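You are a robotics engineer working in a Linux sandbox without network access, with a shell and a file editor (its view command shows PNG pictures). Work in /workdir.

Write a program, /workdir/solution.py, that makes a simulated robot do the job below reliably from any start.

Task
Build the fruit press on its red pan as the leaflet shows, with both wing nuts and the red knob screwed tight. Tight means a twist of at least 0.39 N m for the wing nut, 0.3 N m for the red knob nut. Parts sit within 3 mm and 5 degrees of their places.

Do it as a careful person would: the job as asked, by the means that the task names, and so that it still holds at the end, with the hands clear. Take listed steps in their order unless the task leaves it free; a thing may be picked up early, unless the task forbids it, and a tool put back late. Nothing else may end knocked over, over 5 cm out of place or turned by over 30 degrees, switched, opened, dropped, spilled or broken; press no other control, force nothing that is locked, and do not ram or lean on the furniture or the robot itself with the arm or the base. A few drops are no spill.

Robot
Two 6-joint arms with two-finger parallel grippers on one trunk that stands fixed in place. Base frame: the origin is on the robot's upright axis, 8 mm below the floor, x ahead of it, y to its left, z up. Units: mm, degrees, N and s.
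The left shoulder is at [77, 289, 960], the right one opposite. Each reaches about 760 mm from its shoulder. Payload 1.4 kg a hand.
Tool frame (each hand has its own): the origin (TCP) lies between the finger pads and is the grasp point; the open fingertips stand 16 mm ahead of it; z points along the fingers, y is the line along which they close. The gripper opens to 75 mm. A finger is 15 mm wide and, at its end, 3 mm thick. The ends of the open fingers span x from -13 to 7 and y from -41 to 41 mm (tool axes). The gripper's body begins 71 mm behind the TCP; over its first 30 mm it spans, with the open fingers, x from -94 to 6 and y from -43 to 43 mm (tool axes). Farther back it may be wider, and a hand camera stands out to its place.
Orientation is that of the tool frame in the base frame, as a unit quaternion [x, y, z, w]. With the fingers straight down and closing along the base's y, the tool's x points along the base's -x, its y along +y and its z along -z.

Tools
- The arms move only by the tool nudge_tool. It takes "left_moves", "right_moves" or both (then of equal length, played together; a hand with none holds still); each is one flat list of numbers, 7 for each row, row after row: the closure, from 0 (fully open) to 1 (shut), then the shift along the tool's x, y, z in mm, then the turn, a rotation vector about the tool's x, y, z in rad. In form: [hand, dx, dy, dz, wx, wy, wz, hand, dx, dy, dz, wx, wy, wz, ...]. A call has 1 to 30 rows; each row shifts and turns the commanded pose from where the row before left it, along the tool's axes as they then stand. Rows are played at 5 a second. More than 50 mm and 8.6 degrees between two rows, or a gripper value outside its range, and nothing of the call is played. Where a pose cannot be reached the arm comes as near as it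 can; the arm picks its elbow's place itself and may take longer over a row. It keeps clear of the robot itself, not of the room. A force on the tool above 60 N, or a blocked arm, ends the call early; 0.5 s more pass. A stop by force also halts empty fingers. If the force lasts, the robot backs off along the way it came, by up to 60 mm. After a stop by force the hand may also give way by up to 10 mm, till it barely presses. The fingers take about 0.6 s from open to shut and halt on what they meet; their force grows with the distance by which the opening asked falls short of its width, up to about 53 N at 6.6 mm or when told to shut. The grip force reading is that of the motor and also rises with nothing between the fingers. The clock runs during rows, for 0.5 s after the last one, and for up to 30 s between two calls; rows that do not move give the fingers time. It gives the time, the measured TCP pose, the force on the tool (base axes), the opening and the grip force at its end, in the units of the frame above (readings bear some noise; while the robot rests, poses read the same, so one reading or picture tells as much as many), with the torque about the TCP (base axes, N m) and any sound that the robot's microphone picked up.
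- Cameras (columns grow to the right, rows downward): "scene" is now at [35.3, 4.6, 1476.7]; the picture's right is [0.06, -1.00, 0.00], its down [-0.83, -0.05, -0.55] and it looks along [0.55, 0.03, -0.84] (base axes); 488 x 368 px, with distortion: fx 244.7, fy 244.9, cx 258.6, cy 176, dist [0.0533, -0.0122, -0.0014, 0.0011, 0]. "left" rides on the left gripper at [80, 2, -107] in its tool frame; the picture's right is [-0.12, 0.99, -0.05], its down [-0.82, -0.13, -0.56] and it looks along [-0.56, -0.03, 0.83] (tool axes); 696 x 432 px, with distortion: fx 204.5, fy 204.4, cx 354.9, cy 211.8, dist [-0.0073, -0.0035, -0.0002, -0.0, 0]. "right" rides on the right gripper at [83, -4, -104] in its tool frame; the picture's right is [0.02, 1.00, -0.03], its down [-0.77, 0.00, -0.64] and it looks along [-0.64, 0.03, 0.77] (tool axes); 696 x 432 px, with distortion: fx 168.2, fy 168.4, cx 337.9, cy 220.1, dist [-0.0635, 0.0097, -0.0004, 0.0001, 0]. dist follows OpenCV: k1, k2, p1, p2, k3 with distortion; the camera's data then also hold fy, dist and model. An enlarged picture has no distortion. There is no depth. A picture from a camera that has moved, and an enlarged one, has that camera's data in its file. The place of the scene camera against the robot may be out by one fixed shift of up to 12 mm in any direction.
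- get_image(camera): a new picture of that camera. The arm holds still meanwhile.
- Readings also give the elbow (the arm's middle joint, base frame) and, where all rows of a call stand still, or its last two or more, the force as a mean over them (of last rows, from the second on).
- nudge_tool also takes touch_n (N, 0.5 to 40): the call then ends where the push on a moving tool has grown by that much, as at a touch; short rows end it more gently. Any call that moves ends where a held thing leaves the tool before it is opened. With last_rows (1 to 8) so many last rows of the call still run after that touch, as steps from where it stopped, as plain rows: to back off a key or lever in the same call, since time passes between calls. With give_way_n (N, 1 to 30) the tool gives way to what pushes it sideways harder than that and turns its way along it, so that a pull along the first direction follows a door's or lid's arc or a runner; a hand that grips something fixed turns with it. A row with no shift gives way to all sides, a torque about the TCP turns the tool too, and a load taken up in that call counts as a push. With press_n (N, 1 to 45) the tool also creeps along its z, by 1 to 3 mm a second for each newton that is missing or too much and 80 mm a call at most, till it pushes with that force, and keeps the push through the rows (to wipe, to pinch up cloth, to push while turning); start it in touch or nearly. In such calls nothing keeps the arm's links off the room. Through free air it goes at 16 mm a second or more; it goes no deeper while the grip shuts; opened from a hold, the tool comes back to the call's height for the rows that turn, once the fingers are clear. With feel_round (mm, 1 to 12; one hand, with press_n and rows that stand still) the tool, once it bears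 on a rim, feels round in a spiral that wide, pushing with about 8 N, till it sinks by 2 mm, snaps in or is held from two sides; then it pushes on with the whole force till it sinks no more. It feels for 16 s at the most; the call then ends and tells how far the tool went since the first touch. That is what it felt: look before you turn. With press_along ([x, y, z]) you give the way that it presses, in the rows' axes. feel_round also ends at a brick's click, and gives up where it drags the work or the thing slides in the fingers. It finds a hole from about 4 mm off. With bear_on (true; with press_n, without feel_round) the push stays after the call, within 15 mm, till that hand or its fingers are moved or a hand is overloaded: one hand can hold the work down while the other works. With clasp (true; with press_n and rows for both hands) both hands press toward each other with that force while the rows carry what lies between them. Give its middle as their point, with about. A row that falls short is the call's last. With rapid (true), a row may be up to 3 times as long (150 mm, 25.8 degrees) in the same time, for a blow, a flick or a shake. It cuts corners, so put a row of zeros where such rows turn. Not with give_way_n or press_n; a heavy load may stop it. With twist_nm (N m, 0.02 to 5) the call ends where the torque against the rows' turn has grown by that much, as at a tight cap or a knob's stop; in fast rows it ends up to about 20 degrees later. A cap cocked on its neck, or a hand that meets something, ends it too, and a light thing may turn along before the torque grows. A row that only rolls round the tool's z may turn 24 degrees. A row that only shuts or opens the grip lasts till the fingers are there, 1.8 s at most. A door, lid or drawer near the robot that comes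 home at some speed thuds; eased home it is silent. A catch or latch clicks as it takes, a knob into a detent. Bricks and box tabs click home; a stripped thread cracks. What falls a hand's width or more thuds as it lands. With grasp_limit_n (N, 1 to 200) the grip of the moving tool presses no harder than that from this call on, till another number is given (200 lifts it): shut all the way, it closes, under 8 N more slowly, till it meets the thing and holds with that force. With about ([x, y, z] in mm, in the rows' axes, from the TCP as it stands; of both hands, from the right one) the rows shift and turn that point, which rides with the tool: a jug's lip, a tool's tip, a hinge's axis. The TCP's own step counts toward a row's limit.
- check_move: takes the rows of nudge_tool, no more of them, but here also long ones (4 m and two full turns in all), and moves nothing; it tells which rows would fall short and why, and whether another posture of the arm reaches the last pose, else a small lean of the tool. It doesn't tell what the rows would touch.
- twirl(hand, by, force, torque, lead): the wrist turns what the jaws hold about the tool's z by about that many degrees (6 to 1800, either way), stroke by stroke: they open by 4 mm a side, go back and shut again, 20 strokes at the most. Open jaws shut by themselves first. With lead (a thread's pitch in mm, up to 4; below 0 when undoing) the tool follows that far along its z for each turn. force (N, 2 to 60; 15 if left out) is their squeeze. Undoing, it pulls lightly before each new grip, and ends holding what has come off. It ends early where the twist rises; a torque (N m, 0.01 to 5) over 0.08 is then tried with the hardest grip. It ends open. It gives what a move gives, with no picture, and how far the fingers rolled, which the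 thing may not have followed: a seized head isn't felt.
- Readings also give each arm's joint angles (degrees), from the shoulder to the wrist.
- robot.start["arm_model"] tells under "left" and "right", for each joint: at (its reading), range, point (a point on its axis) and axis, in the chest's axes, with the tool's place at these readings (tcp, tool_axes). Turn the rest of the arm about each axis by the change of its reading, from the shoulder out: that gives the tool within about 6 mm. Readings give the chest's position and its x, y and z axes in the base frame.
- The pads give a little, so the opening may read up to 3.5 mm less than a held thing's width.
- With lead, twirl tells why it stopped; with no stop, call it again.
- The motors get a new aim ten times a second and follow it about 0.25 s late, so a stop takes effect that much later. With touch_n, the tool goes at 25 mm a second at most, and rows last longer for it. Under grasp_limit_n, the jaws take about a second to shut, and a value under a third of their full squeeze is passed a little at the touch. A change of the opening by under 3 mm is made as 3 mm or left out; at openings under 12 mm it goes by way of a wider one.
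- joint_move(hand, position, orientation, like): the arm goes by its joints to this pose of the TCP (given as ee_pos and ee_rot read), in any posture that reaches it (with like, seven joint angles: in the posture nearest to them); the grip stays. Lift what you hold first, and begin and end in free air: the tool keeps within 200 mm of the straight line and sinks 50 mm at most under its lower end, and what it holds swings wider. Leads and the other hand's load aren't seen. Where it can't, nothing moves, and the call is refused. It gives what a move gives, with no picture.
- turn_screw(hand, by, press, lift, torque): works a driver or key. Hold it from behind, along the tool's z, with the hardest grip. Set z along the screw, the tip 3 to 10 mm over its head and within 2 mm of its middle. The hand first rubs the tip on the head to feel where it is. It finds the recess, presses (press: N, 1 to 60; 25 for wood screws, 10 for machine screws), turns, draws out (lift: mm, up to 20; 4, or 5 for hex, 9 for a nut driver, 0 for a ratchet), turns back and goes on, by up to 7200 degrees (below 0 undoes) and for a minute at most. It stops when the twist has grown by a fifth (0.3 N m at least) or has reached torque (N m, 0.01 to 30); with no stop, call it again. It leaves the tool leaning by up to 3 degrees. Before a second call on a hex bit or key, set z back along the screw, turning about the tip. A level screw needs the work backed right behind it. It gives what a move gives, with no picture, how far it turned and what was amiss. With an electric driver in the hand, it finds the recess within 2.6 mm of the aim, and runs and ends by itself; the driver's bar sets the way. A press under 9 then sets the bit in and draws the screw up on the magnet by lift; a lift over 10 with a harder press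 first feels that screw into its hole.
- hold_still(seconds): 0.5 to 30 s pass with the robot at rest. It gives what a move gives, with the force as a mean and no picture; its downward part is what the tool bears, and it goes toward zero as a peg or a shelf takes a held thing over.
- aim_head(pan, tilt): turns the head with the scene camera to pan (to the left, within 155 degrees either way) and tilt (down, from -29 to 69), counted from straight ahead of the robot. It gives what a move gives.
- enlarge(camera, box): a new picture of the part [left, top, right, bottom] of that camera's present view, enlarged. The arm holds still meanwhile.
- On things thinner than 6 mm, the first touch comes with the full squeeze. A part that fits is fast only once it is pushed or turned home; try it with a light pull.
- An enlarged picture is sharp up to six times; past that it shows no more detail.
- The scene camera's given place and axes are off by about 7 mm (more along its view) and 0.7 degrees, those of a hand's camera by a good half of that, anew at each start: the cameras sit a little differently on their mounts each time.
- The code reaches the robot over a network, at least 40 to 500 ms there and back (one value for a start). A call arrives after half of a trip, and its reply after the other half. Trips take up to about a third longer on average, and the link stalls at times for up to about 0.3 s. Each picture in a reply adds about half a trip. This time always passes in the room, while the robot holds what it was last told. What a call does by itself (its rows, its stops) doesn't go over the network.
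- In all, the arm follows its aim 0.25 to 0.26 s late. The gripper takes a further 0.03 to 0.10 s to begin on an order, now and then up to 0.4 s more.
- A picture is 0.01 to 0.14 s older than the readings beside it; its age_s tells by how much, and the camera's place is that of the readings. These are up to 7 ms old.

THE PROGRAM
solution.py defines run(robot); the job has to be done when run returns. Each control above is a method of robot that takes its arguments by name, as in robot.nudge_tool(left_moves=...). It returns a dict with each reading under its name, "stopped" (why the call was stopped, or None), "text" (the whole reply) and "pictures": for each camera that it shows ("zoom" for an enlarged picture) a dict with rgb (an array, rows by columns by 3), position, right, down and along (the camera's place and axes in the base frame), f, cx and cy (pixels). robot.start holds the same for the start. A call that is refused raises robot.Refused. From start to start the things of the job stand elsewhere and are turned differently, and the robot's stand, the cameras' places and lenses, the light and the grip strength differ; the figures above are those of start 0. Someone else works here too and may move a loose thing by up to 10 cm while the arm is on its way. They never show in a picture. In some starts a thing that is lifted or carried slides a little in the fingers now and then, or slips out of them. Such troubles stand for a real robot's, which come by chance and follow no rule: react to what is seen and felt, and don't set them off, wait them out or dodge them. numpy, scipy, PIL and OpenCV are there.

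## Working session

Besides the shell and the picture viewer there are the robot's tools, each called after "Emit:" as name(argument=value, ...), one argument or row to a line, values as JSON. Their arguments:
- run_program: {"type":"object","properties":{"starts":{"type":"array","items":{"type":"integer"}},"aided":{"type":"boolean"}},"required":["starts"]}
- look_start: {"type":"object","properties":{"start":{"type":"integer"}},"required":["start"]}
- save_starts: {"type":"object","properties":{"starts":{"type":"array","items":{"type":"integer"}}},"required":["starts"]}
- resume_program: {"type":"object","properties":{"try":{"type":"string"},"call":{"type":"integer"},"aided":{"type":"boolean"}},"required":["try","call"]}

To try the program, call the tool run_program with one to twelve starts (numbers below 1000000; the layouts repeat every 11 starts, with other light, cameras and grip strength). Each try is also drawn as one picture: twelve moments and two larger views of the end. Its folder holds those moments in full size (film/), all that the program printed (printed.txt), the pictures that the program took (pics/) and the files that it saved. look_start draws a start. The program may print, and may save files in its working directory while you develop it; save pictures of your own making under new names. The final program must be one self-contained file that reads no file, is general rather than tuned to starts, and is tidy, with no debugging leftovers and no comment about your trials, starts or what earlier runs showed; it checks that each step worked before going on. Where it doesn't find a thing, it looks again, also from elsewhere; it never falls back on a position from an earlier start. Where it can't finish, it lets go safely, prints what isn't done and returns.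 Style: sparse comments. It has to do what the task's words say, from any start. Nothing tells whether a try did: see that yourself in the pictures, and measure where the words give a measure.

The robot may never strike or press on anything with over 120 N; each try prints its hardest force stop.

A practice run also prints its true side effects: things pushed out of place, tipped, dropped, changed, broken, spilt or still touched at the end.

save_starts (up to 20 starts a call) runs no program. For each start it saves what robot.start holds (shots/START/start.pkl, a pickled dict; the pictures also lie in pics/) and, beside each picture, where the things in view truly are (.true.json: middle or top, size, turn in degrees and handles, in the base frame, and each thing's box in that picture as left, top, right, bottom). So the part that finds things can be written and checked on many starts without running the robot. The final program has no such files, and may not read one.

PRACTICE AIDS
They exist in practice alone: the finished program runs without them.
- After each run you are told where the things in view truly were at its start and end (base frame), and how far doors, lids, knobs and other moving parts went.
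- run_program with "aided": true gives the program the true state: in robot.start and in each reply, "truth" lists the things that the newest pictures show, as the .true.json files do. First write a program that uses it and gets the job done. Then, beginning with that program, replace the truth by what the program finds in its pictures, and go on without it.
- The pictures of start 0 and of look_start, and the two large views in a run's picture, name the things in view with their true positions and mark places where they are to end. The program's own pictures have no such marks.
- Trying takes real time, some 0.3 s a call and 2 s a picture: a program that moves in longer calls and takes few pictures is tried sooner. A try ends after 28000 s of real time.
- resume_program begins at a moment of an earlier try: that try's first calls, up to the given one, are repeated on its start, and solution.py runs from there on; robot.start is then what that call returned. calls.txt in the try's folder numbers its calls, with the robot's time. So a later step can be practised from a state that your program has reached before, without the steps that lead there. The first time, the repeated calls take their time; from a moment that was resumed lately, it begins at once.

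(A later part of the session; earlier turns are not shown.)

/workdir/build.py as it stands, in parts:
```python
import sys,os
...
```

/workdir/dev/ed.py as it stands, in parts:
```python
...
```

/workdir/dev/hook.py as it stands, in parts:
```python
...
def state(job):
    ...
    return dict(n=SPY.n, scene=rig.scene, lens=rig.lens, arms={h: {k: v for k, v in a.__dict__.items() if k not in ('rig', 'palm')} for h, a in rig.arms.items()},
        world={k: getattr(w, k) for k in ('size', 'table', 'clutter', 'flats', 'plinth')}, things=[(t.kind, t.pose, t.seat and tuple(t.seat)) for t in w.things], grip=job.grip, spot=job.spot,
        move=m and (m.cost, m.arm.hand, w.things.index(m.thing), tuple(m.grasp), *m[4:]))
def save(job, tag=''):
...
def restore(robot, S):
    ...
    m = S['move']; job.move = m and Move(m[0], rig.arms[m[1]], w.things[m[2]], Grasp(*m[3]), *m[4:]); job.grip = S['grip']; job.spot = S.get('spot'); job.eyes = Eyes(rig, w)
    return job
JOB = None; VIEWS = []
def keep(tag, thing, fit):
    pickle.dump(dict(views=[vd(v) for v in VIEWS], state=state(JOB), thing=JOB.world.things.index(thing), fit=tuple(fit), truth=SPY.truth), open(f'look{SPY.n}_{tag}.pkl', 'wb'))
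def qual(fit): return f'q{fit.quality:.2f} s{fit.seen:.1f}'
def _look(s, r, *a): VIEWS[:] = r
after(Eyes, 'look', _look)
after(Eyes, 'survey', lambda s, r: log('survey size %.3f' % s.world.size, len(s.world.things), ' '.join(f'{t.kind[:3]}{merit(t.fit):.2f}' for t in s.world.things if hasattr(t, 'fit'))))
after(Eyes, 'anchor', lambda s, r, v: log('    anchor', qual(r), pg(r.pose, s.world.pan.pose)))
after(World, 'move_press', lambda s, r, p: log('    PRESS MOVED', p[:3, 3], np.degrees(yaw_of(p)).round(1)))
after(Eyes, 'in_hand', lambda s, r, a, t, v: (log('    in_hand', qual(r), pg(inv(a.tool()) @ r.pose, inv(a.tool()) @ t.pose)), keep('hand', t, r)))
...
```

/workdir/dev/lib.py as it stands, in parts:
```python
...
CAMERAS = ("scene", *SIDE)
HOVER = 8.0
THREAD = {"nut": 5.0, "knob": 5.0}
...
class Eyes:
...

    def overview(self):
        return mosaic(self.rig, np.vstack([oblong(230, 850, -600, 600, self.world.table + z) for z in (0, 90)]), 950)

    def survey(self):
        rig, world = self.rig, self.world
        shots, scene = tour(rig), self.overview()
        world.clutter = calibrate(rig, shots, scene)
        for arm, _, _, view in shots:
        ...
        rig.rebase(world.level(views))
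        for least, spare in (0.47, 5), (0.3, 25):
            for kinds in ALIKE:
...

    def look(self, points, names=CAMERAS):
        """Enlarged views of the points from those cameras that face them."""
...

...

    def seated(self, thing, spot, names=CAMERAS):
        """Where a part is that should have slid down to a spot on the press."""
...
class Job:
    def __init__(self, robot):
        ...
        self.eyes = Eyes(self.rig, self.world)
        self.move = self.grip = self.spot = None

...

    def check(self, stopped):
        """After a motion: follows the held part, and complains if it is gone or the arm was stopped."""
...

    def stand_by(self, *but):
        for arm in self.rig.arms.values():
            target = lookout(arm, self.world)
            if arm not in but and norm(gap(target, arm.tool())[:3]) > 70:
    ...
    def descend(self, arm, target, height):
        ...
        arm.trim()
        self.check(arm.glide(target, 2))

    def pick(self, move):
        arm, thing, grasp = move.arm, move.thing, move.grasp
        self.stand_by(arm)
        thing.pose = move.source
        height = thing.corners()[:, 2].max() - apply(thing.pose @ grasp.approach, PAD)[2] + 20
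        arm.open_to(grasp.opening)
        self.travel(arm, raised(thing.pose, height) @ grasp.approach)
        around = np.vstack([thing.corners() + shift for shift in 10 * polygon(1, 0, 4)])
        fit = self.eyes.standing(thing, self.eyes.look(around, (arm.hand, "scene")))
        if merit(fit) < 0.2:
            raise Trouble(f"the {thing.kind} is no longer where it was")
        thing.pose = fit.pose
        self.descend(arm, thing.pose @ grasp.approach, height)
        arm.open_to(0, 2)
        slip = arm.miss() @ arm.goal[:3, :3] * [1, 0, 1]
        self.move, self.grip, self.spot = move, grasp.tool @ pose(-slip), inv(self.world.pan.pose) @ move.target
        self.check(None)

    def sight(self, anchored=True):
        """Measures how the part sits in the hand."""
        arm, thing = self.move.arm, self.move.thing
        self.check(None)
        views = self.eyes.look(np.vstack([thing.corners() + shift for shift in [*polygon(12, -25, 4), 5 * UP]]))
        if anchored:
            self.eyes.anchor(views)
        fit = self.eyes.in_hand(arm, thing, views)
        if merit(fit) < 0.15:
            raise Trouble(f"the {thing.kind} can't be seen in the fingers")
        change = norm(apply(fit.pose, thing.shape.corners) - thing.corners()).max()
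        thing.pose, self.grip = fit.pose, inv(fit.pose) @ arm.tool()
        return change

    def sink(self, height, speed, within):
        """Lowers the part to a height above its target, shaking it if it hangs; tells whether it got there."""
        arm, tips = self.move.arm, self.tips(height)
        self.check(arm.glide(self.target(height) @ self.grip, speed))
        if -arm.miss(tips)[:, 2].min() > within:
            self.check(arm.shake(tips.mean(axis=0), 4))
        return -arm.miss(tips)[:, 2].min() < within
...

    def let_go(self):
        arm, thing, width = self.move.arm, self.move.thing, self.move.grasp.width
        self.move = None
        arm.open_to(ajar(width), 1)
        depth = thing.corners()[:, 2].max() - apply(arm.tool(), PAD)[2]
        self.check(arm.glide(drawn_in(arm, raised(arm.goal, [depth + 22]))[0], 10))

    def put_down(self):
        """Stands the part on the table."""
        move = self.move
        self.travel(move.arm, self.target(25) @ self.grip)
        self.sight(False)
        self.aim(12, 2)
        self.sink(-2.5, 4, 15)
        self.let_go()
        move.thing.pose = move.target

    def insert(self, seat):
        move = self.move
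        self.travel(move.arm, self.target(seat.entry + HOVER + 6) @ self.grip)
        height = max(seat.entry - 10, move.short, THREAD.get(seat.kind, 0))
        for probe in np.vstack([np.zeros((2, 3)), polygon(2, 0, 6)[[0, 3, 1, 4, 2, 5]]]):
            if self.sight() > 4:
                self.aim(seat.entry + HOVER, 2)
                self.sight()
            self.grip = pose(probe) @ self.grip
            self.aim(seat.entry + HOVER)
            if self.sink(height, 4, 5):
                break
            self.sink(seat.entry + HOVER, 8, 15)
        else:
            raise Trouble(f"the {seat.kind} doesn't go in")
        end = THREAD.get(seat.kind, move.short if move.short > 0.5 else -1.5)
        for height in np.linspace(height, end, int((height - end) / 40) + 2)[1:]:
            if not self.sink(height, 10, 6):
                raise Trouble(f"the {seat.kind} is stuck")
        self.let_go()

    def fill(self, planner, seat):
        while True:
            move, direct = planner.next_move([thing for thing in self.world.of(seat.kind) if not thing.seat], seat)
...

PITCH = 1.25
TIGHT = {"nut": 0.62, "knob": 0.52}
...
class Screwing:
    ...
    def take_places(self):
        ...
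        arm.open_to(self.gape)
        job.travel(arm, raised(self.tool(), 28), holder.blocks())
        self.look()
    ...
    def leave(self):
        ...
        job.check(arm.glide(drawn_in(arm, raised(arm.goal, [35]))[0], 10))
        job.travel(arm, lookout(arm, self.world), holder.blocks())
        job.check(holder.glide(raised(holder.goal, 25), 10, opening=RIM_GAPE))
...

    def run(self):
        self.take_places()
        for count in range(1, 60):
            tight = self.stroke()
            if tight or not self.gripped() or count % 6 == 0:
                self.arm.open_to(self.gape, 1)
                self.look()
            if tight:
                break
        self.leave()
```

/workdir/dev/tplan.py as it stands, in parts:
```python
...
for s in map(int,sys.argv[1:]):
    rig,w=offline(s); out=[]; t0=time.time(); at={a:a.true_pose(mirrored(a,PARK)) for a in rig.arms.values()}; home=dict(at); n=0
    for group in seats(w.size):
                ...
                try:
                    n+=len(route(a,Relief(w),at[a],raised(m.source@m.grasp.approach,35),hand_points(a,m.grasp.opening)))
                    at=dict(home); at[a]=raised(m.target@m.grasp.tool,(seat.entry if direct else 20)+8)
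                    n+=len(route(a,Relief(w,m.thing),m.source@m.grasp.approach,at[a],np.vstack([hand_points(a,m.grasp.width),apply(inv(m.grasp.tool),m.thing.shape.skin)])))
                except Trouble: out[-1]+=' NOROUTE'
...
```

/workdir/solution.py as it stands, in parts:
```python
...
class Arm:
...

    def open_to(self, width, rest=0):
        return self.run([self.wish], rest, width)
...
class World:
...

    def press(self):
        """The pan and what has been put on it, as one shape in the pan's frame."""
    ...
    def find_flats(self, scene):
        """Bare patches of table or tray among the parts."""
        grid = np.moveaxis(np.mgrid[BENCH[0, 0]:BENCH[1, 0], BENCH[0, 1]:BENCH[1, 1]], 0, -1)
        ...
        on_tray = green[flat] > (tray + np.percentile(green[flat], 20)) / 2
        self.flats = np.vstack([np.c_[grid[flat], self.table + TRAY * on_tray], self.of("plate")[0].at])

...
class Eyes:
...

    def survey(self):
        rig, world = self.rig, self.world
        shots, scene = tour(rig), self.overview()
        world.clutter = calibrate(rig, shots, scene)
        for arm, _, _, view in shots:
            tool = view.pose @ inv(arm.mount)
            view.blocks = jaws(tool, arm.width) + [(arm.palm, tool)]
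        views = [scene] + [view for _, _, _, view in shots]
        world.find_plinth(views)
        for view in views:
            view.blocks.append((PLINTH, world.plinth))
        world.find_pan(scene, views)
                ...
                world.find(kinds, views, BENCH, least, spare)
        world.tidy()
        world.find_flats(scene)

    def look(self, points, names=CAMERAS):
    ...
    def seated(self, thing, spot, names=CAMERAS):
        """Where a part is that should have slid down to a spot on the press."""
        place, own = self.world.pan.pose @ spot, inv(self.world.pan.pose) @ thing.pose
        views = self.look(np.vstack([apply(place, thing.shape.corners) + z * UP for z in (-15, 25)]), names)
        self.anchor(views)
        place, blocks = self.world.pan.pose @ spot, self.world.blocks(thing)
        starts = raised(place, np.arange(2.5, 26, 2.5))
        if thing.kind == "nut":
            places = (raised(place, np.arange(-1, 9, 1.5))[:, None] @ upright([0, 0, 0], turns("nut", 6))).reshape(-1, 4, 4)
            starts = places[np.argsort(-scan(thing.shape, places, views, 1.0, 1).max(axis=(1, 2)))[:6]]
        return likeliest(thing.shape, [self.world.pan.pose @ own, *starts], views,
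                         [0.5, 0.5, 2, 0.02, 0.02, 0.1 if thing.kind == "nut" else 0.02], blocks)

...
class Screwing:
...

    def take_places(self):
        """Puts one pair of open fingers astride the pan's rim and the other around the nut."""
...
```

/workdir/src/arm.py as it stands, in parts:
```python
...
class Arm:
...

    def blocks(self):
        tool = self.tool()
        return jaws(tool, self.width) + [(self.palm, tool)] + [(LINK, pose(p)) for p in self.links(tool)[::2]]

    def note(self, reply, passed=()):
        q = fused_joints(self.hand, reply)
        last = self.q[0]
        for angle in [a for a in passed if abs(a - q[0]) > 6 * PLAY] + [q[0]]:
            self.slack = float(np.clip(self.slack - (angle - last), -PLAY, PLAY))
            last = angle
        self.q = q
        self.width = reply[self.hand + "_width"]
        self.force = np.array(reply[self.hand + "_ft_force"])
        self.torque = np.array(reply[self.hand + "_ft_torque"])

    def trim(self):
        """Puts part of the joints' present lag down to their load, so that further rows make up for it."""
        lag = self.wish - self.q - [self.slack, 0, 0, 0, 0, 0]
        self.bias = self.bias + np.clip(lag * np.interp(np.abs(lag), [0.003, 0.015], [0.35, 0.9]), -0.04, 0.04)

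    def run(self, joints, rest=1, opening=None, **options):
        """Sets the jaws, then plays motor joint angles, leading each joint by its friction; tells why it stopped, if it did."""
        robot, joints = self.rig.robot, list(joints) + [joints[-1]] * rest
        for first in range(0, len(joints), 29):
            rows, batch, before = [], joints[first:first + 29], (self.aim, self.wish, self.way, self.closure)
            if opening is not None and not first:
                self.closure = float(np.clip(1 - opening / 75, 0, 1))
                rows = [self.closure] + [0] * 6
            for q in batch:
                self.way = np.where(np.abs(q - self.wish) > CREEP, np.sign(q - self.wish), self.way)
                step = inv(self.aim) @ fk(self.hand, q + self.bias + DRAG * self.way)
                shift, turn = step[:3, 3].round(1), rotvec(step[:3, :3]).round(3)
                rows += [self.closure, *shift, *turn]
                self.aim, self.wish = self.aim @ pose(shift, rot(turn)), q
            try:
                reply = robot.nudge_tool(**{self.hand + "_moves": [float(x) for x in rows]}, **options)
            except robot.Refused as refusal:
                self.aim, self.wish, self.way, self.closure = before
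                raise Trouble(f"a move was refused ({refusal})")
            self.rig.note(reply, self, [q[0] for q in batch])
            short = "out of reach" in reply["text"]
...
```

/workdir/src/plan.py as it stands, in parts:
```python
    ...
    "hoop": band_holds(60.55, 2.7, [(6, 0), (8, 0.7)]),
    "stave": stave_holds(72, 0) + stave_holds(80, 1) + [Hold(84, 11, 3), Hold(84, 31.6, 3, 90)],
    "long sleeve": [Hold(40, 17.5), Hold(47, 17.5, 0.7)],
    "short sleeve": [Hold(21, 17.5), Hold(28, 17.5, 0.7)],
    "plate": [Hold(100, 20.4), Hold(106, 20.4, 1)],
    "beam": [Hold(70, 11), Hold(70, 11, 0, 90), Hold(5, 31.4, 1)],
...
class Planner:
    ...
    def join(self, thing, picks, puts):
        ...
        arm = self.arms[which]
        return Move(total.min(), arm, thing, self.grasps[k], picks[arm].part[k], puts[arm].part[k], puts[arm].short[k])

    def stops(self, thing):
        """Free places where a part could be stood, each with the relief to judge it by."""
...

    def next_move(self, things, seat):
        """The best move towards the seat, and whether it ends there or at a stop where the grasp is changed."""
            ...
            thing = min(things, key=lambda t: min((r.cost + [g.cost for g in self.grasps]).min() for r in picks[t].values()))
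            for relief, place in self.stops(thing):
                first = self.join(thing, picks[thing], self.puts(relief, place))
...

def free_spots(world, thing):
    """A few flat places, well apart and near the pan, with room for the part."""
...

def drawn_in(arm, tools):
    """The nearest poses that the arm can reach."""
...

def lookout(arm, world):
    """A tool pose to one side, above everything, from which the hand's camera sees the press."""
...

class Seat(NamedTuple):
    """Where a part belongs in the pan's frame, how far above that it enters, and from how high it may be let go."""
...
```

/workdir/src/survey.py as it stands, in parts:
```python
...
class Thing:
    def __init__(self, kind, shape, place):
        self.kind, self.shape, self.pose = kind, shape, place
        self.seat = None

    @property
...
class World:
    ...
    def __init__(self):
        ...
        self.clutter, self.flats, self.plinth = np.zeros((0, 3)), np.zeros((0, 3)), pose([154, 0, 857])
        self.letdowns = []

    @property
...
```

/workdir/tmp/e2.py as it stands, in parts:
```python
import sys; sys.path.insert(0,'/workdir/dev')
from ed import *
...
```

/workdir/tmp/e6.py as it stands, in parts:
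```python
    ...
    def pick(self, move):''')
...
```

```bash
cd /workdir && cat > tmp/e3.py <<'E'
import sys; sys.path.insert(0,'/workdir/dev')
from ed import *
sub('survey','''        self.seat = None
''','''        self.home, self.seat = place, None
''')
# ---- plan
sub('plan','''[Hold(84, 11, 3), Hold(84, 31.6, 3, 90)],
    "long sleeve": [Hold(40, 17.5), Hold(47, 17.5, 0.7)],
    "short sleeve": [Hold(21, 17.5), Hold(28, 17.5, 0.7)],
    "plate": [Hold(100, 20.4), Hold(106, 20.4, 1)],''','''[Hold(84, 11, 3), Hold(84, 31.6, 3, 90), Hold(68, 31.6, 4, 90, (0, -5.5))],
    "long sleeve": [Hold(40, 17.5), Hold(47, 17.5, 0.7), Hold(32, 17.5, 4, at=(-2.5, 0))],
    "short sleeve": [Hold(21, 17.5), Hold(28, 17.5, 0.7), Hold(21, 17.5, 4, at=(-2.5, 0))],
    "plate": [Hold(100, 20.4), Hold(106, 20.4, 1), Hold(80, 20.4, 4)],''')
cut('plan','    def stops(self, thing):','    def next_move','')
sub('plan','in self.stops(thing):','in stops(self.world, thing):')
sub('plan','return Move(total.min(), arm, thing, self.grasps[k], picks[arm].part[k], puts[arm].part[k], puts[arm].short[k])',
'''return Move(total.min() + self.world.doubt(thing.kind, thing.pose), arm, thing, self.grasps[k],
                    picks[arm].part[k], puts[arm].part[k], puts[arm].short[k])

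    def shun(self, grasp):
        """Makes a grasp that has failed, and those like it, dearer."""
        self.grasps = [g._replace(cost=g.cost + 2 * (norm(gap(g.approach, grasp.approach)[3:]) < 0.15)) for g in self.grasps]''')
cut('plan','def free_spots','def drawn_in','''def stops(world, thing):
    """Free places, well apart and near the pan, where a part could be stood; each with the relief to judge it by."""
    footprint = np.vstack([polygon(r, 0, 16) for r in np.linspace(0, norm(thing.shape.corners[:, :2]).max(), 5)])
    spots = world.flats[np.argsort(norm(world.flats - world.pan.at * [0.8, 0.3, 1]))]
    crowded = Relief(world, thing).excess((spots * [1, 1, 0] + UP * (world.table + LEDGE + 1))[:, None] + footprint, [6])[0] > 0
    chosen = []
    for spot in spots[~crowded] if np.ptp(footprint) < 60 else ():
        if len(chosen) < 7 and all(norm(spot - other) > 70 for other in chosen):
            chosen.append(spot)
            relief = Relief(world, thing, pose(spot))
            for yaw in turns(thing.kind, 22.5):
                yield relief, upright(spot, yaw)


def refuge(world, move, grip):
    """Where to leave a held part: at a free place, or else where it was found."""
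    thing = move.thing
    for relief, place in itertools.chain(stops(world, thing), [(Relief(world, thing, thing.home), thing.home)]):
        best = reach(move.arm, relief, place @ twins(thing.kind, thing.shape), [grip], [ajar(move.grasp.width)], 35, 3)
        if best.cost[0] < (np.inf if place is thing.home else 3):
            return best.part[0]
    return move.source


''')
cut('plan','def lookout','class Seat','''def facing(arm, spots, azimuths, point):
    """The tool pose at one of the spots from which the hand's camera sees the point best."""
    tools = np.vstack([pose(spot, leaning(azimuths, tilt)) for spot in spots for tilt in np.radians([35, 43, 51, 59])])
    seen = unit((inv(tools) @ np.r_[point, 1])[:, :3] - arm.mount[:3, 3])
    return tools[np.argmin(norm(seen - unit([-0.35, 0, 1])) + (10 - arm.margin(tools)).clip(0))]


def lookout(arm, world):
    """A tool pose to one side, above everything, with a view of the press."""
    spots = [[x, np.clip(world.pan.at[1] - SIDE[arm.hand] * aside, -600, 600), world.table + 310]
             for x in (240, 290, 340) for aside in (380, 440)]
    return facing(arm, spots, SIDE[arm.hand] * np.radians(np.arange(10, 90, 8)), world.pan.at + 90 * UP)


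def vantage(arm, world, point, side):
    """A tool pose above everything, with a closer view of a point from one side."""
    x, y, _ = point - base_of(arm.hand)
    azimuths = np.arctan2(y, x) + side * np.linspace(0.2, 0.9, 6)
    spots = [point - turned([back, 0, -290], azimuths[3]) for back in range(0, 400, 50)]
    return facing(arm, spots, azimuths, point)


''')
sub('plan','def vantage(arm, world, point, side)','def vantage(arm, point, side)')
# ---- job
cut('job','    def look(self, points','    def seated(','''    def blocks(self):
        return [(PLINTH, self.world.plinth)] + [block for arm in self.rig.arms.values() for block in arm.blocks()]

    def look(self, points, names=CAMERAS):
        """Enlarged views of the points from those cameras that face them."""
        rig, views, blocks = self.rig, [], self.blocks()
        for name in names:
            x, y, depth = apply(inv(rig.camera(name)), points.mean(axis=0))
            if name == "scene" or np.all(np.abs([x, y]) * rig.lens[name]["f"] < 0.6 * depth * np.array(rig.lens[name]["size"])):
                views.append(enlarged(rig, name, *box_around(rig, name, points, 6)))
                views[-1].blocks = blocks
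        return views

    def anchor(self, views, far=False):
        """Follows the press if it has moved, and corrects each view so that the press fits it."""
        world = self.world
        press, blocks, place = world.press(), world.blocks(*world.built()), world.pan.pose
        places = place @ upright([0, 0, 0], np.radians(np.arange(-45, 46, 3) if far else [0, -2, 2, -4, 4]))
        starts = [place, *hunches(press, places, views, *((3, 42, 3) if far else (1.5, 10, 2)), blocks)]
        fit = likeliest(press, starts, views, FLAT, blocks, widths=(3, 2, 1.2, 0.7)[not far:])
        if fit.quality < 0.36:
            raise Trouble("the press is not where it was")
        if norm(gap(fit.pose, place) * [1, 1, 1, 0, 0, 90]) > 1.6 and fit.seen > 0.3:
            world.move_press(place := fit.pose)
        for view in () if far else views:
            seen = refine(press, place, [view], [0.8] * 3 + [0.004] * 3, blocks, (2.5, 1.5, 0.8, 0.5), view.pose)
            view.pose = place @ inv(seen.pose) @ view.pose
        return fit

    def in_hand(self, arm, thing, views, scope):
        """Where a held part is; it can only have slid and turned between the pads."""
        frame, blocks = arm.tool() @ pose(PAD), self.world.blocks(thing)
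        step = 2.5 / norm(thing.corners() - frame[:3, 3]).max()
        places = frame @ pose(r=rot_y(np.arange(-5 * scope, 5 * scope + 1) * step)) @ inv(frame) @ thing.pose
        starts = [*raised(thing.pose, [0, -2.5, -5]),
                  *hunches(thing.shape, places, views, 1.2, 4 + 6 * scope, 2 + scope, blocks, frame[:3, ::2].T)]
        return likeliest(thing.shape, starts, views, [3, 1.5, 3, 0.03, 0.06, 0.03], blocks, frame=frame)

    def standing(self, thing, views):
        """Where a part is that should be within a few millimetres of its last place."""
        blocks, places, lean = self.world.blocks(thing), thing.variants(1), 0.03 if tipped(thing.pose) else 0.004
        starts = [thing.pose, *hunches(thing.shape, places, views, 1.2, 5, 2, blocks)]
        return likeliest(thing.shape, starts, views, [2, 2, 0.7, lean, lean, 0.1 if len(places) > 1 else 1e-4], blocks)

''')
sub('job','''        return mosaic(self.rig, np.vstack([oblong(230, 850, -600, 600, self.world.table + z) for z in (0, 90)]), 950)
''','''        return mosaic(self.rig, self.space([[230, -600], [850, 600]]), 950)
''')
sub('job','''    def overview(self):''','''    def space(self, area):
        return np.vstack([oblong(*np.ravel(area, "F"), self.world.table + z) for z in (0, 90)])

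    def overview(self):''')
sub('job','''        rig, world = self.rig, self.world
        shots, scene''','''        rig, world = self.rig, self.world
        world.things.clear()
        shots, scene''')
sub('job','''        for least, spare in (0.47, 5), (0.3, 25):''','''        for least, spare in (0.47, 5), (0.36, 25):''')
sub('job','self.move = self.grip = self.spot = None','self.move = self.grip = self.spot = self.last = None')
cut('job','    def check(self, stopped):','    def stand_by','''    def holding(self):
        """Follows the held part, and tells whether the jaws still stand at its width."""
        arm = self.move.arm
        self.move.thing.pose = arm.tool() @ inv(self.grip)
        return -5 < arm.width - self.move.grasp.width < 3.5

    def check(self, stopped=None):
        if self.move and not self.holding():
            raise Trouble(f"the {self.move.thing.kind} is not in the fingers as it should be")
        if stopped:
            raise Trouble(f"the arm was stopped ({stopped})")

    def travel(self, arm, target):
        points, load = hand_points(arm, max(arm.width, 75 * (1 - arm.closure))), None
        if self.move and self.move.arm is arm:
            load = self.move.thing
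            points = np.vstack([points, apply(inv(self.grip), load.shape.skin)])
        other, = set(self.rig.arms.values()) - {arm}
        rows = route(arm, Relief(self.world, load), other.balls(other.tool()), arm.true_pose(arm.wish), target, points)
        arm.goal = target
        self.check(arm.run(rows))

''')
cut('job','        self.check(arm.glide(target, 2))','    def sink(','''        self.check(arm.glide(target, 2))
        if norm(arm.miss()) > 6:
            raise Trouble("the fingers have met something")

    def pick(self, move):
        arm, thing, grasp = move.arm, move.thing, move.grasp
        self.stand_by(arm)
        self.last, thing.pose = move, move.source
        height = thing.corners()[:, 2].max() - apply(thing.pose @ grasp.approach, PAD)[2] + 20
        arm.open_to(grasp.opening)
        self.travel(arm, raised(thing.pose, height) @ grasp.approach)
        fit = self.eyes.standing(thing, self.eyes.look(thing.around(10), (arm.hand, "scene")))
        if merit(fit) < 0.35 - 0.05 * self.world.doubt(thing.kind, thing.pose):
            raise Trouble(f"the {thing.kind} is no longer where it was")
        thing.pose = fit.pose
        self.descend(arm, thing.pose @ grasp.approach, height)
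        arm.open_to(0, 2)
        slip = arm.miss() @ arm.goal[:3, :3] * [1, 0, 1]
        self.move, self.grip, self.spot = move, grasp.tool @ pose(-slip), inv(self.world.pan.pose) @ move.target
        if not self.holding():
            self.move = None
            arm.open_to(grasp.opening, 1)
            raise Trouble(f"the fingers have missed the {thing.kind}")

    def sight(self, anchored=True):
        """Measures how the part sits in the hand, and tells by how much that has changed."""
        arm, thing = self.move.arm, self.move.thing
        self.check()
        for scope, least in (1, 0.38), (3, 0.25):
            views = self.eyes.look(np.vstack([thing.corners() + scope * shift for shift in [*polygon(12, -25, 4), 5 * UP]]))
            if anchored:
                self.eyes.anchor(views)
            fit = self.eyes.in_hand(arm, thing, views, scope)
            if merit(fit) > least:
                change = norm(apply(fit.pose, thing.shape.corners) - thing.corners()).max()
                thing.pose, self.grip = fit.pose, inv(fit.pose) @ arm.tool()
                return change
        raise Trouble(f"the {thing.kind} can't be seen in the fingers")

''')
cut('job','    def let_go(self):',None,'''    def let_go(self):
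        arm, thing, width = self.move.arm, self.move.thing, self.move.grasp.width
        self.move = None
        arm.open_to(ajar(max(width, arm.width)), 1)
        depth = thing.corners()[:, 2].max() - apply(arm.tool(), PAD)[2]
        thing.pose = self.target()
        self.check(arm.glide(drawn_in(arm, raised(arm.goal, [depth + 22]))[0], 10))

    def put_down(self):
        """Stands the part on the table."""
        self.travel(self.move.arm, self.target(25) @ self.grip)
        with contextlib.suppress(Trouble):
            self.sight(False)
        self.aim(12, 2)
        self.sink(-2.5, 4, 15)
        self.let_go()

    def insert(self, seat):
        """Feeds the held part into its seat, trying again a little to one side if it lands on an edge."""
        move, short = self.move, self.move.short
        self.travel(move.arm, self.target(seat.entry + HOVER + 6) @ self.grip)
        for probe in np.vstack([np.zeros((2, 3)), polygon(2, 0, 6)[[0, 3, 1, 4, 2, 5]]]):
            if self.sight() > 4:
                (cost,), (short,) = rate(move.arm, Relief(self.world, move.thing), self.target([0]) @ self.grip,
                                         move.grasp.width + 3, seat.entry + HOVER, seat.drop + 4)
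                if np.isinf(cost):
                    raise Trouble(f"the {seat.kind} has slid too far in the fingers")
                self.aim(seat.entry + HOVER, 2)
                self.sight()
            self.grip = pose(probe) @ self.grip
            self.aim(seat.entry + HOVER)
            height = max(seat.entry - 10, short, THREAD.get(seat.kind, 0))
            if self.sink(height, 4, 5):
                break
            self.sink(seat.entry + HOVER, 8, 15)
        else:
            raise Trouble(f"the {seat.kind} doesn't go in")
        end = THREAD.get(seat.kind, short if short > 0.5 else -1.5)
        for height in np.linspace(height, end, int((height - end) / 40) + 2)[1:]:
            if not self.sink(height, 10, 6):
                move.arm.glide(move.arm.tool())
                break
        self.let_go()

    def fill(self, planner, seat):
        """Brings a part to the seat, by way of a stop if the grasp has to be changed."""
        world = self.world
        loose = [thing for thing in world.of(seat.kind) if not thing.seat]
        if not loose:
            raise Trouble(f"no {seat.kind} is to be found")
        while True:
            move, direct = planner.next_move(loose, seat)
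            try:
                self.pick(move)
                if direct:
                    self.insert(seat)
                    break
                self.put_down()
            except Trouble:
                planner.shun(move.grasp)
                raise
        thing, fit = move.thing, self.eyes.seated(move.thing, self.spot)
        thing.pose, doubt = fit.pose, world.doubt(seat.kind, fit.pose)
        if merit(fit) < 0.3 - 0.05 * doubt or gap(fit.pose, self.target())[2] > THREAD.get(seat.kind, 0) * 1.3 + 2.8 + doubt:
            raise Trouble(f"the {seat.kind} doesn't sit in its place")
        thing.seat, self.last = seat, None

    def free_hands(self):
        """Stands whatever is held on the table and brings both hands clear."""
        if self.move and (self.holding() or self.move.arm.width > 3):
            self.move = self.move._replace(grasp=self.move.grasp._replace(width=self.move.arm.width + 1))
            self.spot = inv(self.world.pan.pose) @ refuge(self.world, self.move, self.grip)
            self.put_down()
        self.move = None
        for arm in self.rig.arms.values():
            if arm.closure == 1 and arm.width > 1:
                arm.glide(arm.tool())
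                arm.open_to(arm.width + 10, 1)
        self.stand_by()

    def seek(self, spots, views):
        """Looks for missing parts around the spots and then all over the table, from afar and from closer by."""
        world, arms = self.world, self.rig.arms
        for spot, side in itertools.product([*spots, *itertools.product((690, 330), (-430, -10, 410))], (0, -1, 1)):
            if not any(map(world.missing, COUNTS)):
                break
            area = (np.array(spot[:2]) + [[-210], [210]]).clip(*BENCH)
            arm = arms["left" if spot[1] > 0 else "right"]
            if side:
                self.stand_by(arm)
                self.travel(arm, vantage(arm, np.r_[area.mean(axis=0), world.table], side))
            views = views + self.eyes.look(self.eyes.space(area), [arm.hand] if side else SIDE)
            for kinds in ALIKE:
                world.find(kinds, views, area, 0.42, 10, True)
        for kinds in ALIKE:
            world.find(kinds, views, BENCH, 0.3, 20, True)

    def recover(self):
        """Frees the hands, and finds the press and every loose part anew."""
        world, eyes, suspect = self.world, self.eyes, self.last and self.last.thing
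        if self.last:
            world.letdowns.append((suspect.kind, self.last.source))
        self.free_hands()
        views = [eyes.overview(), *eyes.look((suspect or world.pan).around(60), SIDE)]
        views[0].blocks = eyes.blocks()
        eyes.anchor(views, far=True)
        lost = []
        for thing in set(world.things) - set(world.built()):
            fit = eyes.standing(thing, views)
            if thing is suspect and merit(fit) > 0.42:
                thing.pose = fit.pose
            elif thing is suspect or (fit.quality < 0.4 and fit.seen > 0.5):
                lost.append((thing, fit))
        for thing, _ in lost:
            world.things.remove(thing)
        self.last = None
        self.seek([thing.at for thing, _ in lost], views)
        world.things += [thing for thing, fit in lost if world.missing(thing.kind) and merit(fit) > 0.2]

    def persist(self, step):
        """Tries a step again, after a new look at everything, until it works."""
        for attempt in range(ATTEMPTS):
            try:
                if attempt and self.world.things:
                    self.recover()
                return step()
            except Trouble:
                if attempt == ATTEMPTS - 1:
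                    raise
''')
sub('job','HOVER = 8.0','HOVER, ATTEMPTS = 8.0, 7')
sub('job','''        for arm in self.rig.arms.values():
            target = lookout''','''        for arm in sorted(self.rig.arms.values(), key=lambda arm: -arm.tool()[2, 3]):
            target = lookout''')
# ---- screw
sub('screw','job.travel(arm, raised(self.tool(), 28), holder.blocks())','job.travel(arm, raised(self.tool(), 28))')
sub('screw','job.travel(arm, lookout(arm, self.world), holder.blocks())','job.travel(arm, lookout(arm, self.world))')
sub('screw','''        if merit(fit) < 0.2:
''','''        if fit.quality < 0.3:
            self.thing.seat = None
''')
cut('screw','    def run(self):',None,'''    def run(self):
        self.take_places()
        for count in range(1, int(MOST_TURNS * 2 * np.pi / (self.sweep.high - self.sweep.low))):
            tight = self.stroke()
            if tight or not self.gripped() or count % 6 == 0:
                self.arm.open_to(self.gape, 1)
                self.look()
            if tight and gap(self.thing.pose, self.world.pan.pose @ self.thing.seat.place)[2] < 3:
                return self.leave()
        raise Trouble(f"the {self.thing.kind} doesn't get tight")
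''')
sub('screw','PITCH = 1.25','PITCH, MOST_TURNS = 1.25, 10')
open('/workdir/src/main.py','w').write('''

def finish(job, planner, seat):
    """Fills a seat, and screws its part tight if it is a nut."""
    if all(thing.seat is not seat for thing in job.world.things):
        job.fill(planner, seat)
    if seat.kind in TIGHT:
        Screwing(job, next(thing for thing in job.world.things if thing.seat is seat)).run()


def run(robot):
    job, undone = Job(robot), [seat.kind for group in seats(1) for seat in group]
    try:
        job.persist(job.eyes.survey)
        job.persist(lambda: job.seek([], []))
        for group in seats(job.world.size):
            planner = Planner(job.rig, job.world, group[0].kind)
            for seat in planner.order(group):
                job.persist(lambda: finish(job, planner, seat))
                undone.pop(0)
    except Trouble as trouble:
        print(f"The press is not finished, as {trouble}. Not done: {', '.join(undone)}.")
    if job.world.things:
        with contextlib.suppress(Trouble):
            job.persist(job.free_hands)
''')
E
python3 tmp/e3.py
```

```text
(no output)
```

```bash
cd /workdir && cat > tmp/e4.py <<'E'
import sys; sys.path.insert(0,'/workdir/dev')
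from ed import *
sub('survey','''    def press(self):''','''    def loose(self):
        return [thing for thing in self.things[1:] if not thing.seat]

    def press(self):''')
sub('survey','''        self.flats = np.vstack([np.c_[grid[flat], self.table + TRAY * on_tray], self.of("plate")[0].at])''',
'''        self.flats = np.c_[grid[flat], self.table + TRAY * on_tray]
        self.clearings = np.array([self.of(kind)[0].at for kind in ("ring", "hoop", "plate")])''')
sub('survey','''        self.letdowns = []
''','''        self.clearings, self.letdowns = np.zeros((0, 3)), []
''')
sub('survey','"""Bare patches of table or tray among the parts."""','"""Bare patches of table or tray among the parts, and the wider ones that the large parts will leave."""')
cut('plan','    footprint = np.vstack([polygon(r, 0, 16)','    crowded =','''    radius = norm(thing.shape.corners[:, :2]).max()
    footprint = np.vstack([polygon(r, 0, 16) for r in np.linspace(0, radius, 5)])
    spots = np.vstack([world.flats, world.clearings]) if radius < 30 else world.clearings[:3 if radius < 60 else 2]
    spots = spots[np.argsort(norm(spots - world.pan.at * [0.8, 0.3, 1]))]
''')
sub('plan','if np.ptp(footprint) < 60 else ()','if thing.kind != "beam" else ()')
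sub('job','for thing in set(world.things) - set(world.built()):','for thing in world.loose():')
sub('job','''        world.tidy()
        world.find_flats(scene)
''','''        return views
''')
sub('job','''    def recover(self):''','''    def survey(self):
        """Calibrates the arms and finds all parts."""
        views = self.eyes.survey()
        self.seek([], views)
        for kind in COUNTS:
            if not self.world.of(kind):
                raise Trouble(f"no {kind} is to be found")
        self.world.tidy()
        self.world.find_flats(views[0])

    def recover(self):''')
sub('main','''        job.persist(job.eyes.survey)
        job.persist(lambda: job.seek([], []))
''','''        job.persist(job.survey)
''')
cut('job','        place, own = self.world.pan.pose @ spot','        if thing.kind == "nut":','''        place, own = self.world.pan.pose @ spot, inv(self.world.pan.pose) @ thing.pose
        views = self.look(np.vstack([apply(place, thing.shape.corners) - 15 * UP, thing.corners() + 25 * UP]), names)
        self.anchor(views)
        place, own, blocks = self.world.pan.pose @ spot, self.world.pan.pose @ own, self.world.blocks(thing)
        starts = [*raised(place, np.arange(0, 26, 2.5)), own]
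''')
sub('job','''            starts = places[np.argsort(-scan(thing.shape, places, views, 1.0, 1).max(axis=(1, 2)))[:6]]
        return likeliest(thing.shape, [self.world.pan.pose @ own, *starts], views,
                         [0.5''','''            starts = [own, *places[np.argsort(-scan(thing.shape, places, views, 1.0, 1).max(axis=(1, 2)))[:6]]]
        return likeliest(thing.shape, starts, views, [0.5''')
sub('job','''        thing.pose = self.target()
        self.check(arm.glide(drawn_in''','''        self.check(arm.glide(drawn_in''')
sub('job','''        self.travel(self.move.arm, self.target(25) @ self.grip)''','''        thing = self.move.thing
        self.travel(self.move.arm, self.target(25) @ self.grip)''')
sub('job','''        self.sink(-2.5, 4, 15)
        self.let_go()
''','''        self.sink(-2.5, 4, 15)
        self.let_go()
        thing.pose = self.target()
''')
sub('job','''                move.arm.glide(move.arm.tool())
                break
''','''                self.sight()
                if not self.sink(height, 10, 6):
                    move.arm.relax()
                    break
''')
sub('job','''                arm.glide(arm.tool())
''','''                arm.relax()
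''')
sub('arm','''    def open_to(self''','''    def relax(self):
        """Stops pushing against whatever holds the tool."""
        self.glide(self.tool())

    def open_to(self''')
cut('screw','        if fit.quality < 0.3:','    def take_places','''        if fit.quality > 0.3:
            self.thing.pose = upright(fit.pose[:3, 3], yaw_of(fit.pose))
        return fit.quality > 0.3

''')
cut('screw','            tight = self.stroke()\n            if tight or','            if tight and gap','''            tight, felt = self.stroke(), self.gripped()
            if tight or not felt or count % 6 == 0:
                self.arm.open_to(self.gape, 1)
                if not self.look() and not felt:
                    self.world.things.remove(self.thing)
                    raise Trouble(f"the {self.thing.kind} is gone from its thread")
''')
# hook
H='/workdir/dev/hook.py'
sub(H,"""('size', 'table', 'clutter', 'flats', 'plinth')}, things""","""('size', 'table', 'clutter', 'flats', 'plinth', 'clearings', 'letdowns')}, homes=[t.home for t in w.things], last=job.last and job.last.thing in w.things and mv(w, job.last), things""")
sub(H,"move=m and (m.cost, m.arm.hand, w.things.index(m.thing), tuple(m.grasp), *m[4:]))","move=m and mv(w, m))\ndef mv(w, m): return (m.cost, m.arm.hand, w.things.index(m.thing), tuple(m.grasp), *m[4:])")
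sub(H,"    return job\n","""    m = S.get('last'); job.last = Move(m[0], rig.arms[m[1]], w.things[m[2]], Grasp(*m[3]), *m[4:]) if m else None
    for t, h in zip(w.things, S.get('homes', [])): t.home = h
    return job
""")
sub(H,"def keep(tag, thing, fit):\n","def keep(tag, thing, fit):\n    if os.path.exists(f'look{SPY.n}_{tag}.pkl'): return\n")
cut(H,"after(Eyes, 'survey'","after(World, 'move_press'","""after(Eyes, 'survey', lambda s, r: log('survey size %.3f' % s.world.size, len(s.world.things)))
after(Job, 'survey', lambda s, r: save(s, 'surveyed'))
after(Job, 'fill', lambda s, r, *a: save(s))
after(Screwing, 'run', lambda s, r, *a: save(s.job))
after(Job, 'recover', lambda s, r: save(s, 'recovered'))
def before(cls, name, fn):
    old = getattr(cls, name)
    def new(s, *a, **k):
        fn(s, *a); return old(s, *a, **k)
    setattr(cls, name, new)
def _trouble(s, msg):
    Exception.__init__(s, msg); log('TROUBLE', msg, [f.name for f in traceback.extract_stack()[-8:-1] if f.name != 'new']); print(SPY.n, msg[:70])
Trouble.__init__ = _trouble
before(Job, 'recover', lambda s: save(s, 'to recover'))
def _seek(s, spots, views):
    if spots: log('  SEEK', np.array(spots)); pickle.dump(dict(views=[vd(v) for v in views], state=state(s), thing=0, fit=(None,) * 4, truth=SPY.truth), open(f'look{SPY.n}_seek.pkl', 'wb'))
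before(Job, 'seek', _seek)
_find = World.find
def find(s, kinds, views, *a):
    n = len(s.things); _find(s, kinds, views, *a)
    if a[1] < 0.45 and kinds not in ALIKE[:3] or len(a) > 3:
        for t in s.things[n:]:
            s.things.remove(t); log('  FOUND', t.kind, t.at, 'up %.2f' % t.pose[2, 2], 'least', a[1], qual(s.pin_down(t.kind, t.pose, views))); s.things.append(t)
World.find = find
after(Eyes, 'anchor', lambda s, r, v: log('    anchor', qual(r), pg(r.pose, s.world.pan.pose)))
""")
open('/workdir/tmp/t13.py','w').write('''def run(robot):
    job=begin(robot); w=job.world
    try:
        if not w.things: job.persist(job.survey)
        elif job.last or job.move: job.recover()
        for group in seats(w.size):
            kind=group[0].kind; P=Planner(job.rig,w,kind); todo=[]
            for s in group:
                own=[t for t in w.of(kind) if t.seat and np.allclose(t.seat.place,s.place)]
                if not own: todo.append(s)
                elif kind in TIGHT and gap(own[0].pose,w.pan.pose@s.place)[2]>1.5: own[0].seat=s; job.persist(lambda: finish(job,P,s))
            for seat in P.order(todo): job.persist(lambda: finish(job,P,seat))
        print('ALL DONE',SPY.n,SPY.t)
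        if 'extra' in globals(): extra(job)
        job.free_hands()
    except Exception as e:
        log(traceback.format_exc()); print('FAILED',repr(e)); save(job)
    if w.things:
        V=job.eyes.look(apply(w.pan.pose,w.press().corners)); keep('end',w.pan,Fit(w.pan.pose,0,0,1))
''')
open('/workdir/tmp/x1.py','w').write('''def extra(job):
    w=job.world
    for t,top in (w.of('nut')[0],0.7),(w.of('nut')[1],0.7),(w.of('knob')[0],1.3),(w.of('nut')[0],1.5):
        S=Screwing(job,t); S.take_places(); S.holder.open_to(0,1)
        for k in range(2):
            start,S.grasp=S.next_grip(); S.swing(start,opening=S.gape); S.arm.trim(); S.arm.open_to(0,2); out=[]
            while S.azimuth>S.sweep.low-0.1 and S.twist()<top:
                S.swing(S.azimuth-0.09,3); out.append('%.0f:%.2f'%(np.degrees(start-S.azimuth-S.follow()[1]),S.twist()))
            done=S.twist()>=top
            S.azimuth+=S.follow()[1]; S.arm.goal=S.arm.tool(); S.swing(S.azimuth); out.append('rest %.0f:%.2f'%(np.degrees(start-S.azimuth-S.follow()[1]),S.twist()))
            print(t.kind,S.arm.width,' '.join(out)); S.arm.open_to(S.gape,1); S.look()
            if done: break
        S.leave()
''')
E
python3 tmp/e4.py && python3 build.py dev/hook.py tmp/x1.py tmp/t13.py && sed -i 's/route(a,Relief(w),/route(a,Relief(w),B(a),/; s/route(a,Relief(w,m.thing),/route(a,Relief(w,m.thing),B(a),/; s/home=dict(at);/at={a:lookout(a,w) for a in at}; home=dict(at); B=lambda a:[o.balls(home[o]) for o in home if o is not a][0];/' dev/tplan.py && (python3 dev/tplan.py 0 1 2 3 4 5 > tmp/a.txt 2>&1 & python3 dev/tplan.py 6 7 8 9 10 > tmp/b.txt 2>&1; wait); cat tmp/a.txt tmp/b.txt; python3 -m pyflakes solution.py 2>&1 | head
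```

```text
0 62s 880 rin l1 t38|sta l2 t45|sta l9 t45 d6|> r1 t23|sta l6 t38 d2|sta r2 t60|sta r6 t75|sta r2 t45|> r2 t60|sta l1 t23|> r8 t68|sta l1 t23|lon l4 t60|> r0 t0|lon l4 t52 d2|hoo l3 t30 d20|pla l1 t38|sho r3 t45|sho l4 t52 NOROUTE|bea l1 t45|nut r4 t45|> l0 t0|nut l3 t30|han l4 t45 NOROUTE|kno l1 t45
1 40s 916 rin r3 t30 NOROUTE|sta r2 t52|sta r0 t0|sta r1 t30|sta r0 t0|sta r1 t15|sta r0 t7|sta r0 t15|sta r0 t30|lon r3 t30|lon r3 t30|hoo r2 t15 d20 NOROUTE|pla r0 t15|sho r2 t15|sho r1 t23|bea r0 t23|nut l6 t45|> r17 t15|nut r2 t7|han r0 t30|kno r3 t15
2 20s 794 rin r1 t38|sta r1 t23|sta r2 t30|sta r2 t60|sta r2 t60|sta r1 t23|sta r0 t30|sta r3 t45|sta r2 t45|lon r3 t52 d10|lon r3 t45 d28|hoo l3 t38 d20|pla r0 t23|sho r1 t30|sho r1 t23|bea r0 t30|nut r5 t45|nut l3 t30|han r1 t30|kno r0 t30
3 33s 935 rin l1 t30|> r0 t0|sta l1 t30|sta l2 t60|> r0 t15|sta l1 t38|sta r2 t60|> r1 t15|sta l1 t23|sta r7 t75|sta r4 t60|sta r7 t45 d2|lon l4 t60|lon r2 t60|hoo l3 t23 d21|pla l0 t30|sho l2 t45|> r0 t0|sho l1 t23|bea l1 t45|nut l4 t45|nut l2 t38|han l2 t45|kno l1 t38
4 32s 879 rin r2 t15 NOROUTE|sta r2 t60|sta r0 t0|sta r0 t7|sta r0 t15|sta r1 t23|sta r3 t30|sta r1 t38|> r1 t30|sta r1 t15|lon r3 t30|lon l2 t60|hoo l3 t30 d20|pla r0 t23|sho r1 t30|sho r3 t30|bea r0 t30|nut r2 t22|nut r2 t45|han r1 t30|kno r0 t30
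5 27s 798 rin r6 t30 NOROUTE|sta r1 t0|sta r1 t23|sta r3 t0|sta r1 t30|sta r1 t30|sta r1 t38|sta r4 t38|sta r7 t60 d1|lon l4 t52 d14|lon r3 t30|hoo l3 t45 d20|pla r0 t23|sho r2 t23|sho r2 t23|bea r0 t30|nut r5 t45|nut l2 t38|han r1 t30|kno r0 t30
6 16s 787 rin l5 t45|sta r1 t7|sta r0 t8|sta r1 t38|sta r0 t0|sta r1 t15|sta r0 t30|sta r3 t45|sta r7 t38 d3|lon r4 t45 d31|lon r2 t60|hoo l3 t30 d21|pla r0 t15|sho r1 t23|sho r1 t15|bea r0 t23|nut r3 t8|nut l4 t45|han r0 t23|kno r3 t22
7 62s 901 rin l1 t38|sta l2 t60 NOROUTE|sta l2 t52|sta r2 t52|> r0 t23|sta l1 t45|> r1 t15|sta l1 t23|> r1 t45|sta l1 t38|> r2 t60|sta l1 t38|> r2 t60|sta l1 t23|lon r4 t52 d3|lon l4 t60|hoo l3 t30 d20|pla l0 t30|sho l3 t45|> r0 t0|sho l1 t30|bea l1 t45|nut r4 t45|nut l3 t23|han l1 t38 NOROUTE|kno l1 t38
Traceback (most recent call last):
  File "/workdir/dev/tplan.py", line 10, in <module>
    try: m,direct=P.next_move([t for t in w.of(kind) if not t.seat],seat)
                  ~~~~~~~~~~~^^^^^^^^^^^^^^^^^^^^^^^^^^^^^^^^^^^^^^^^^^^^
  File "/workdir/dev/lib.py", line 1601, in next_move
    best = min((self.join(thing, picks[thing], puts) for thing in things), key=lambda move: move.cost)
ValueError: min() iterable argument is empty
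python3.13: No module named pyflakes
```

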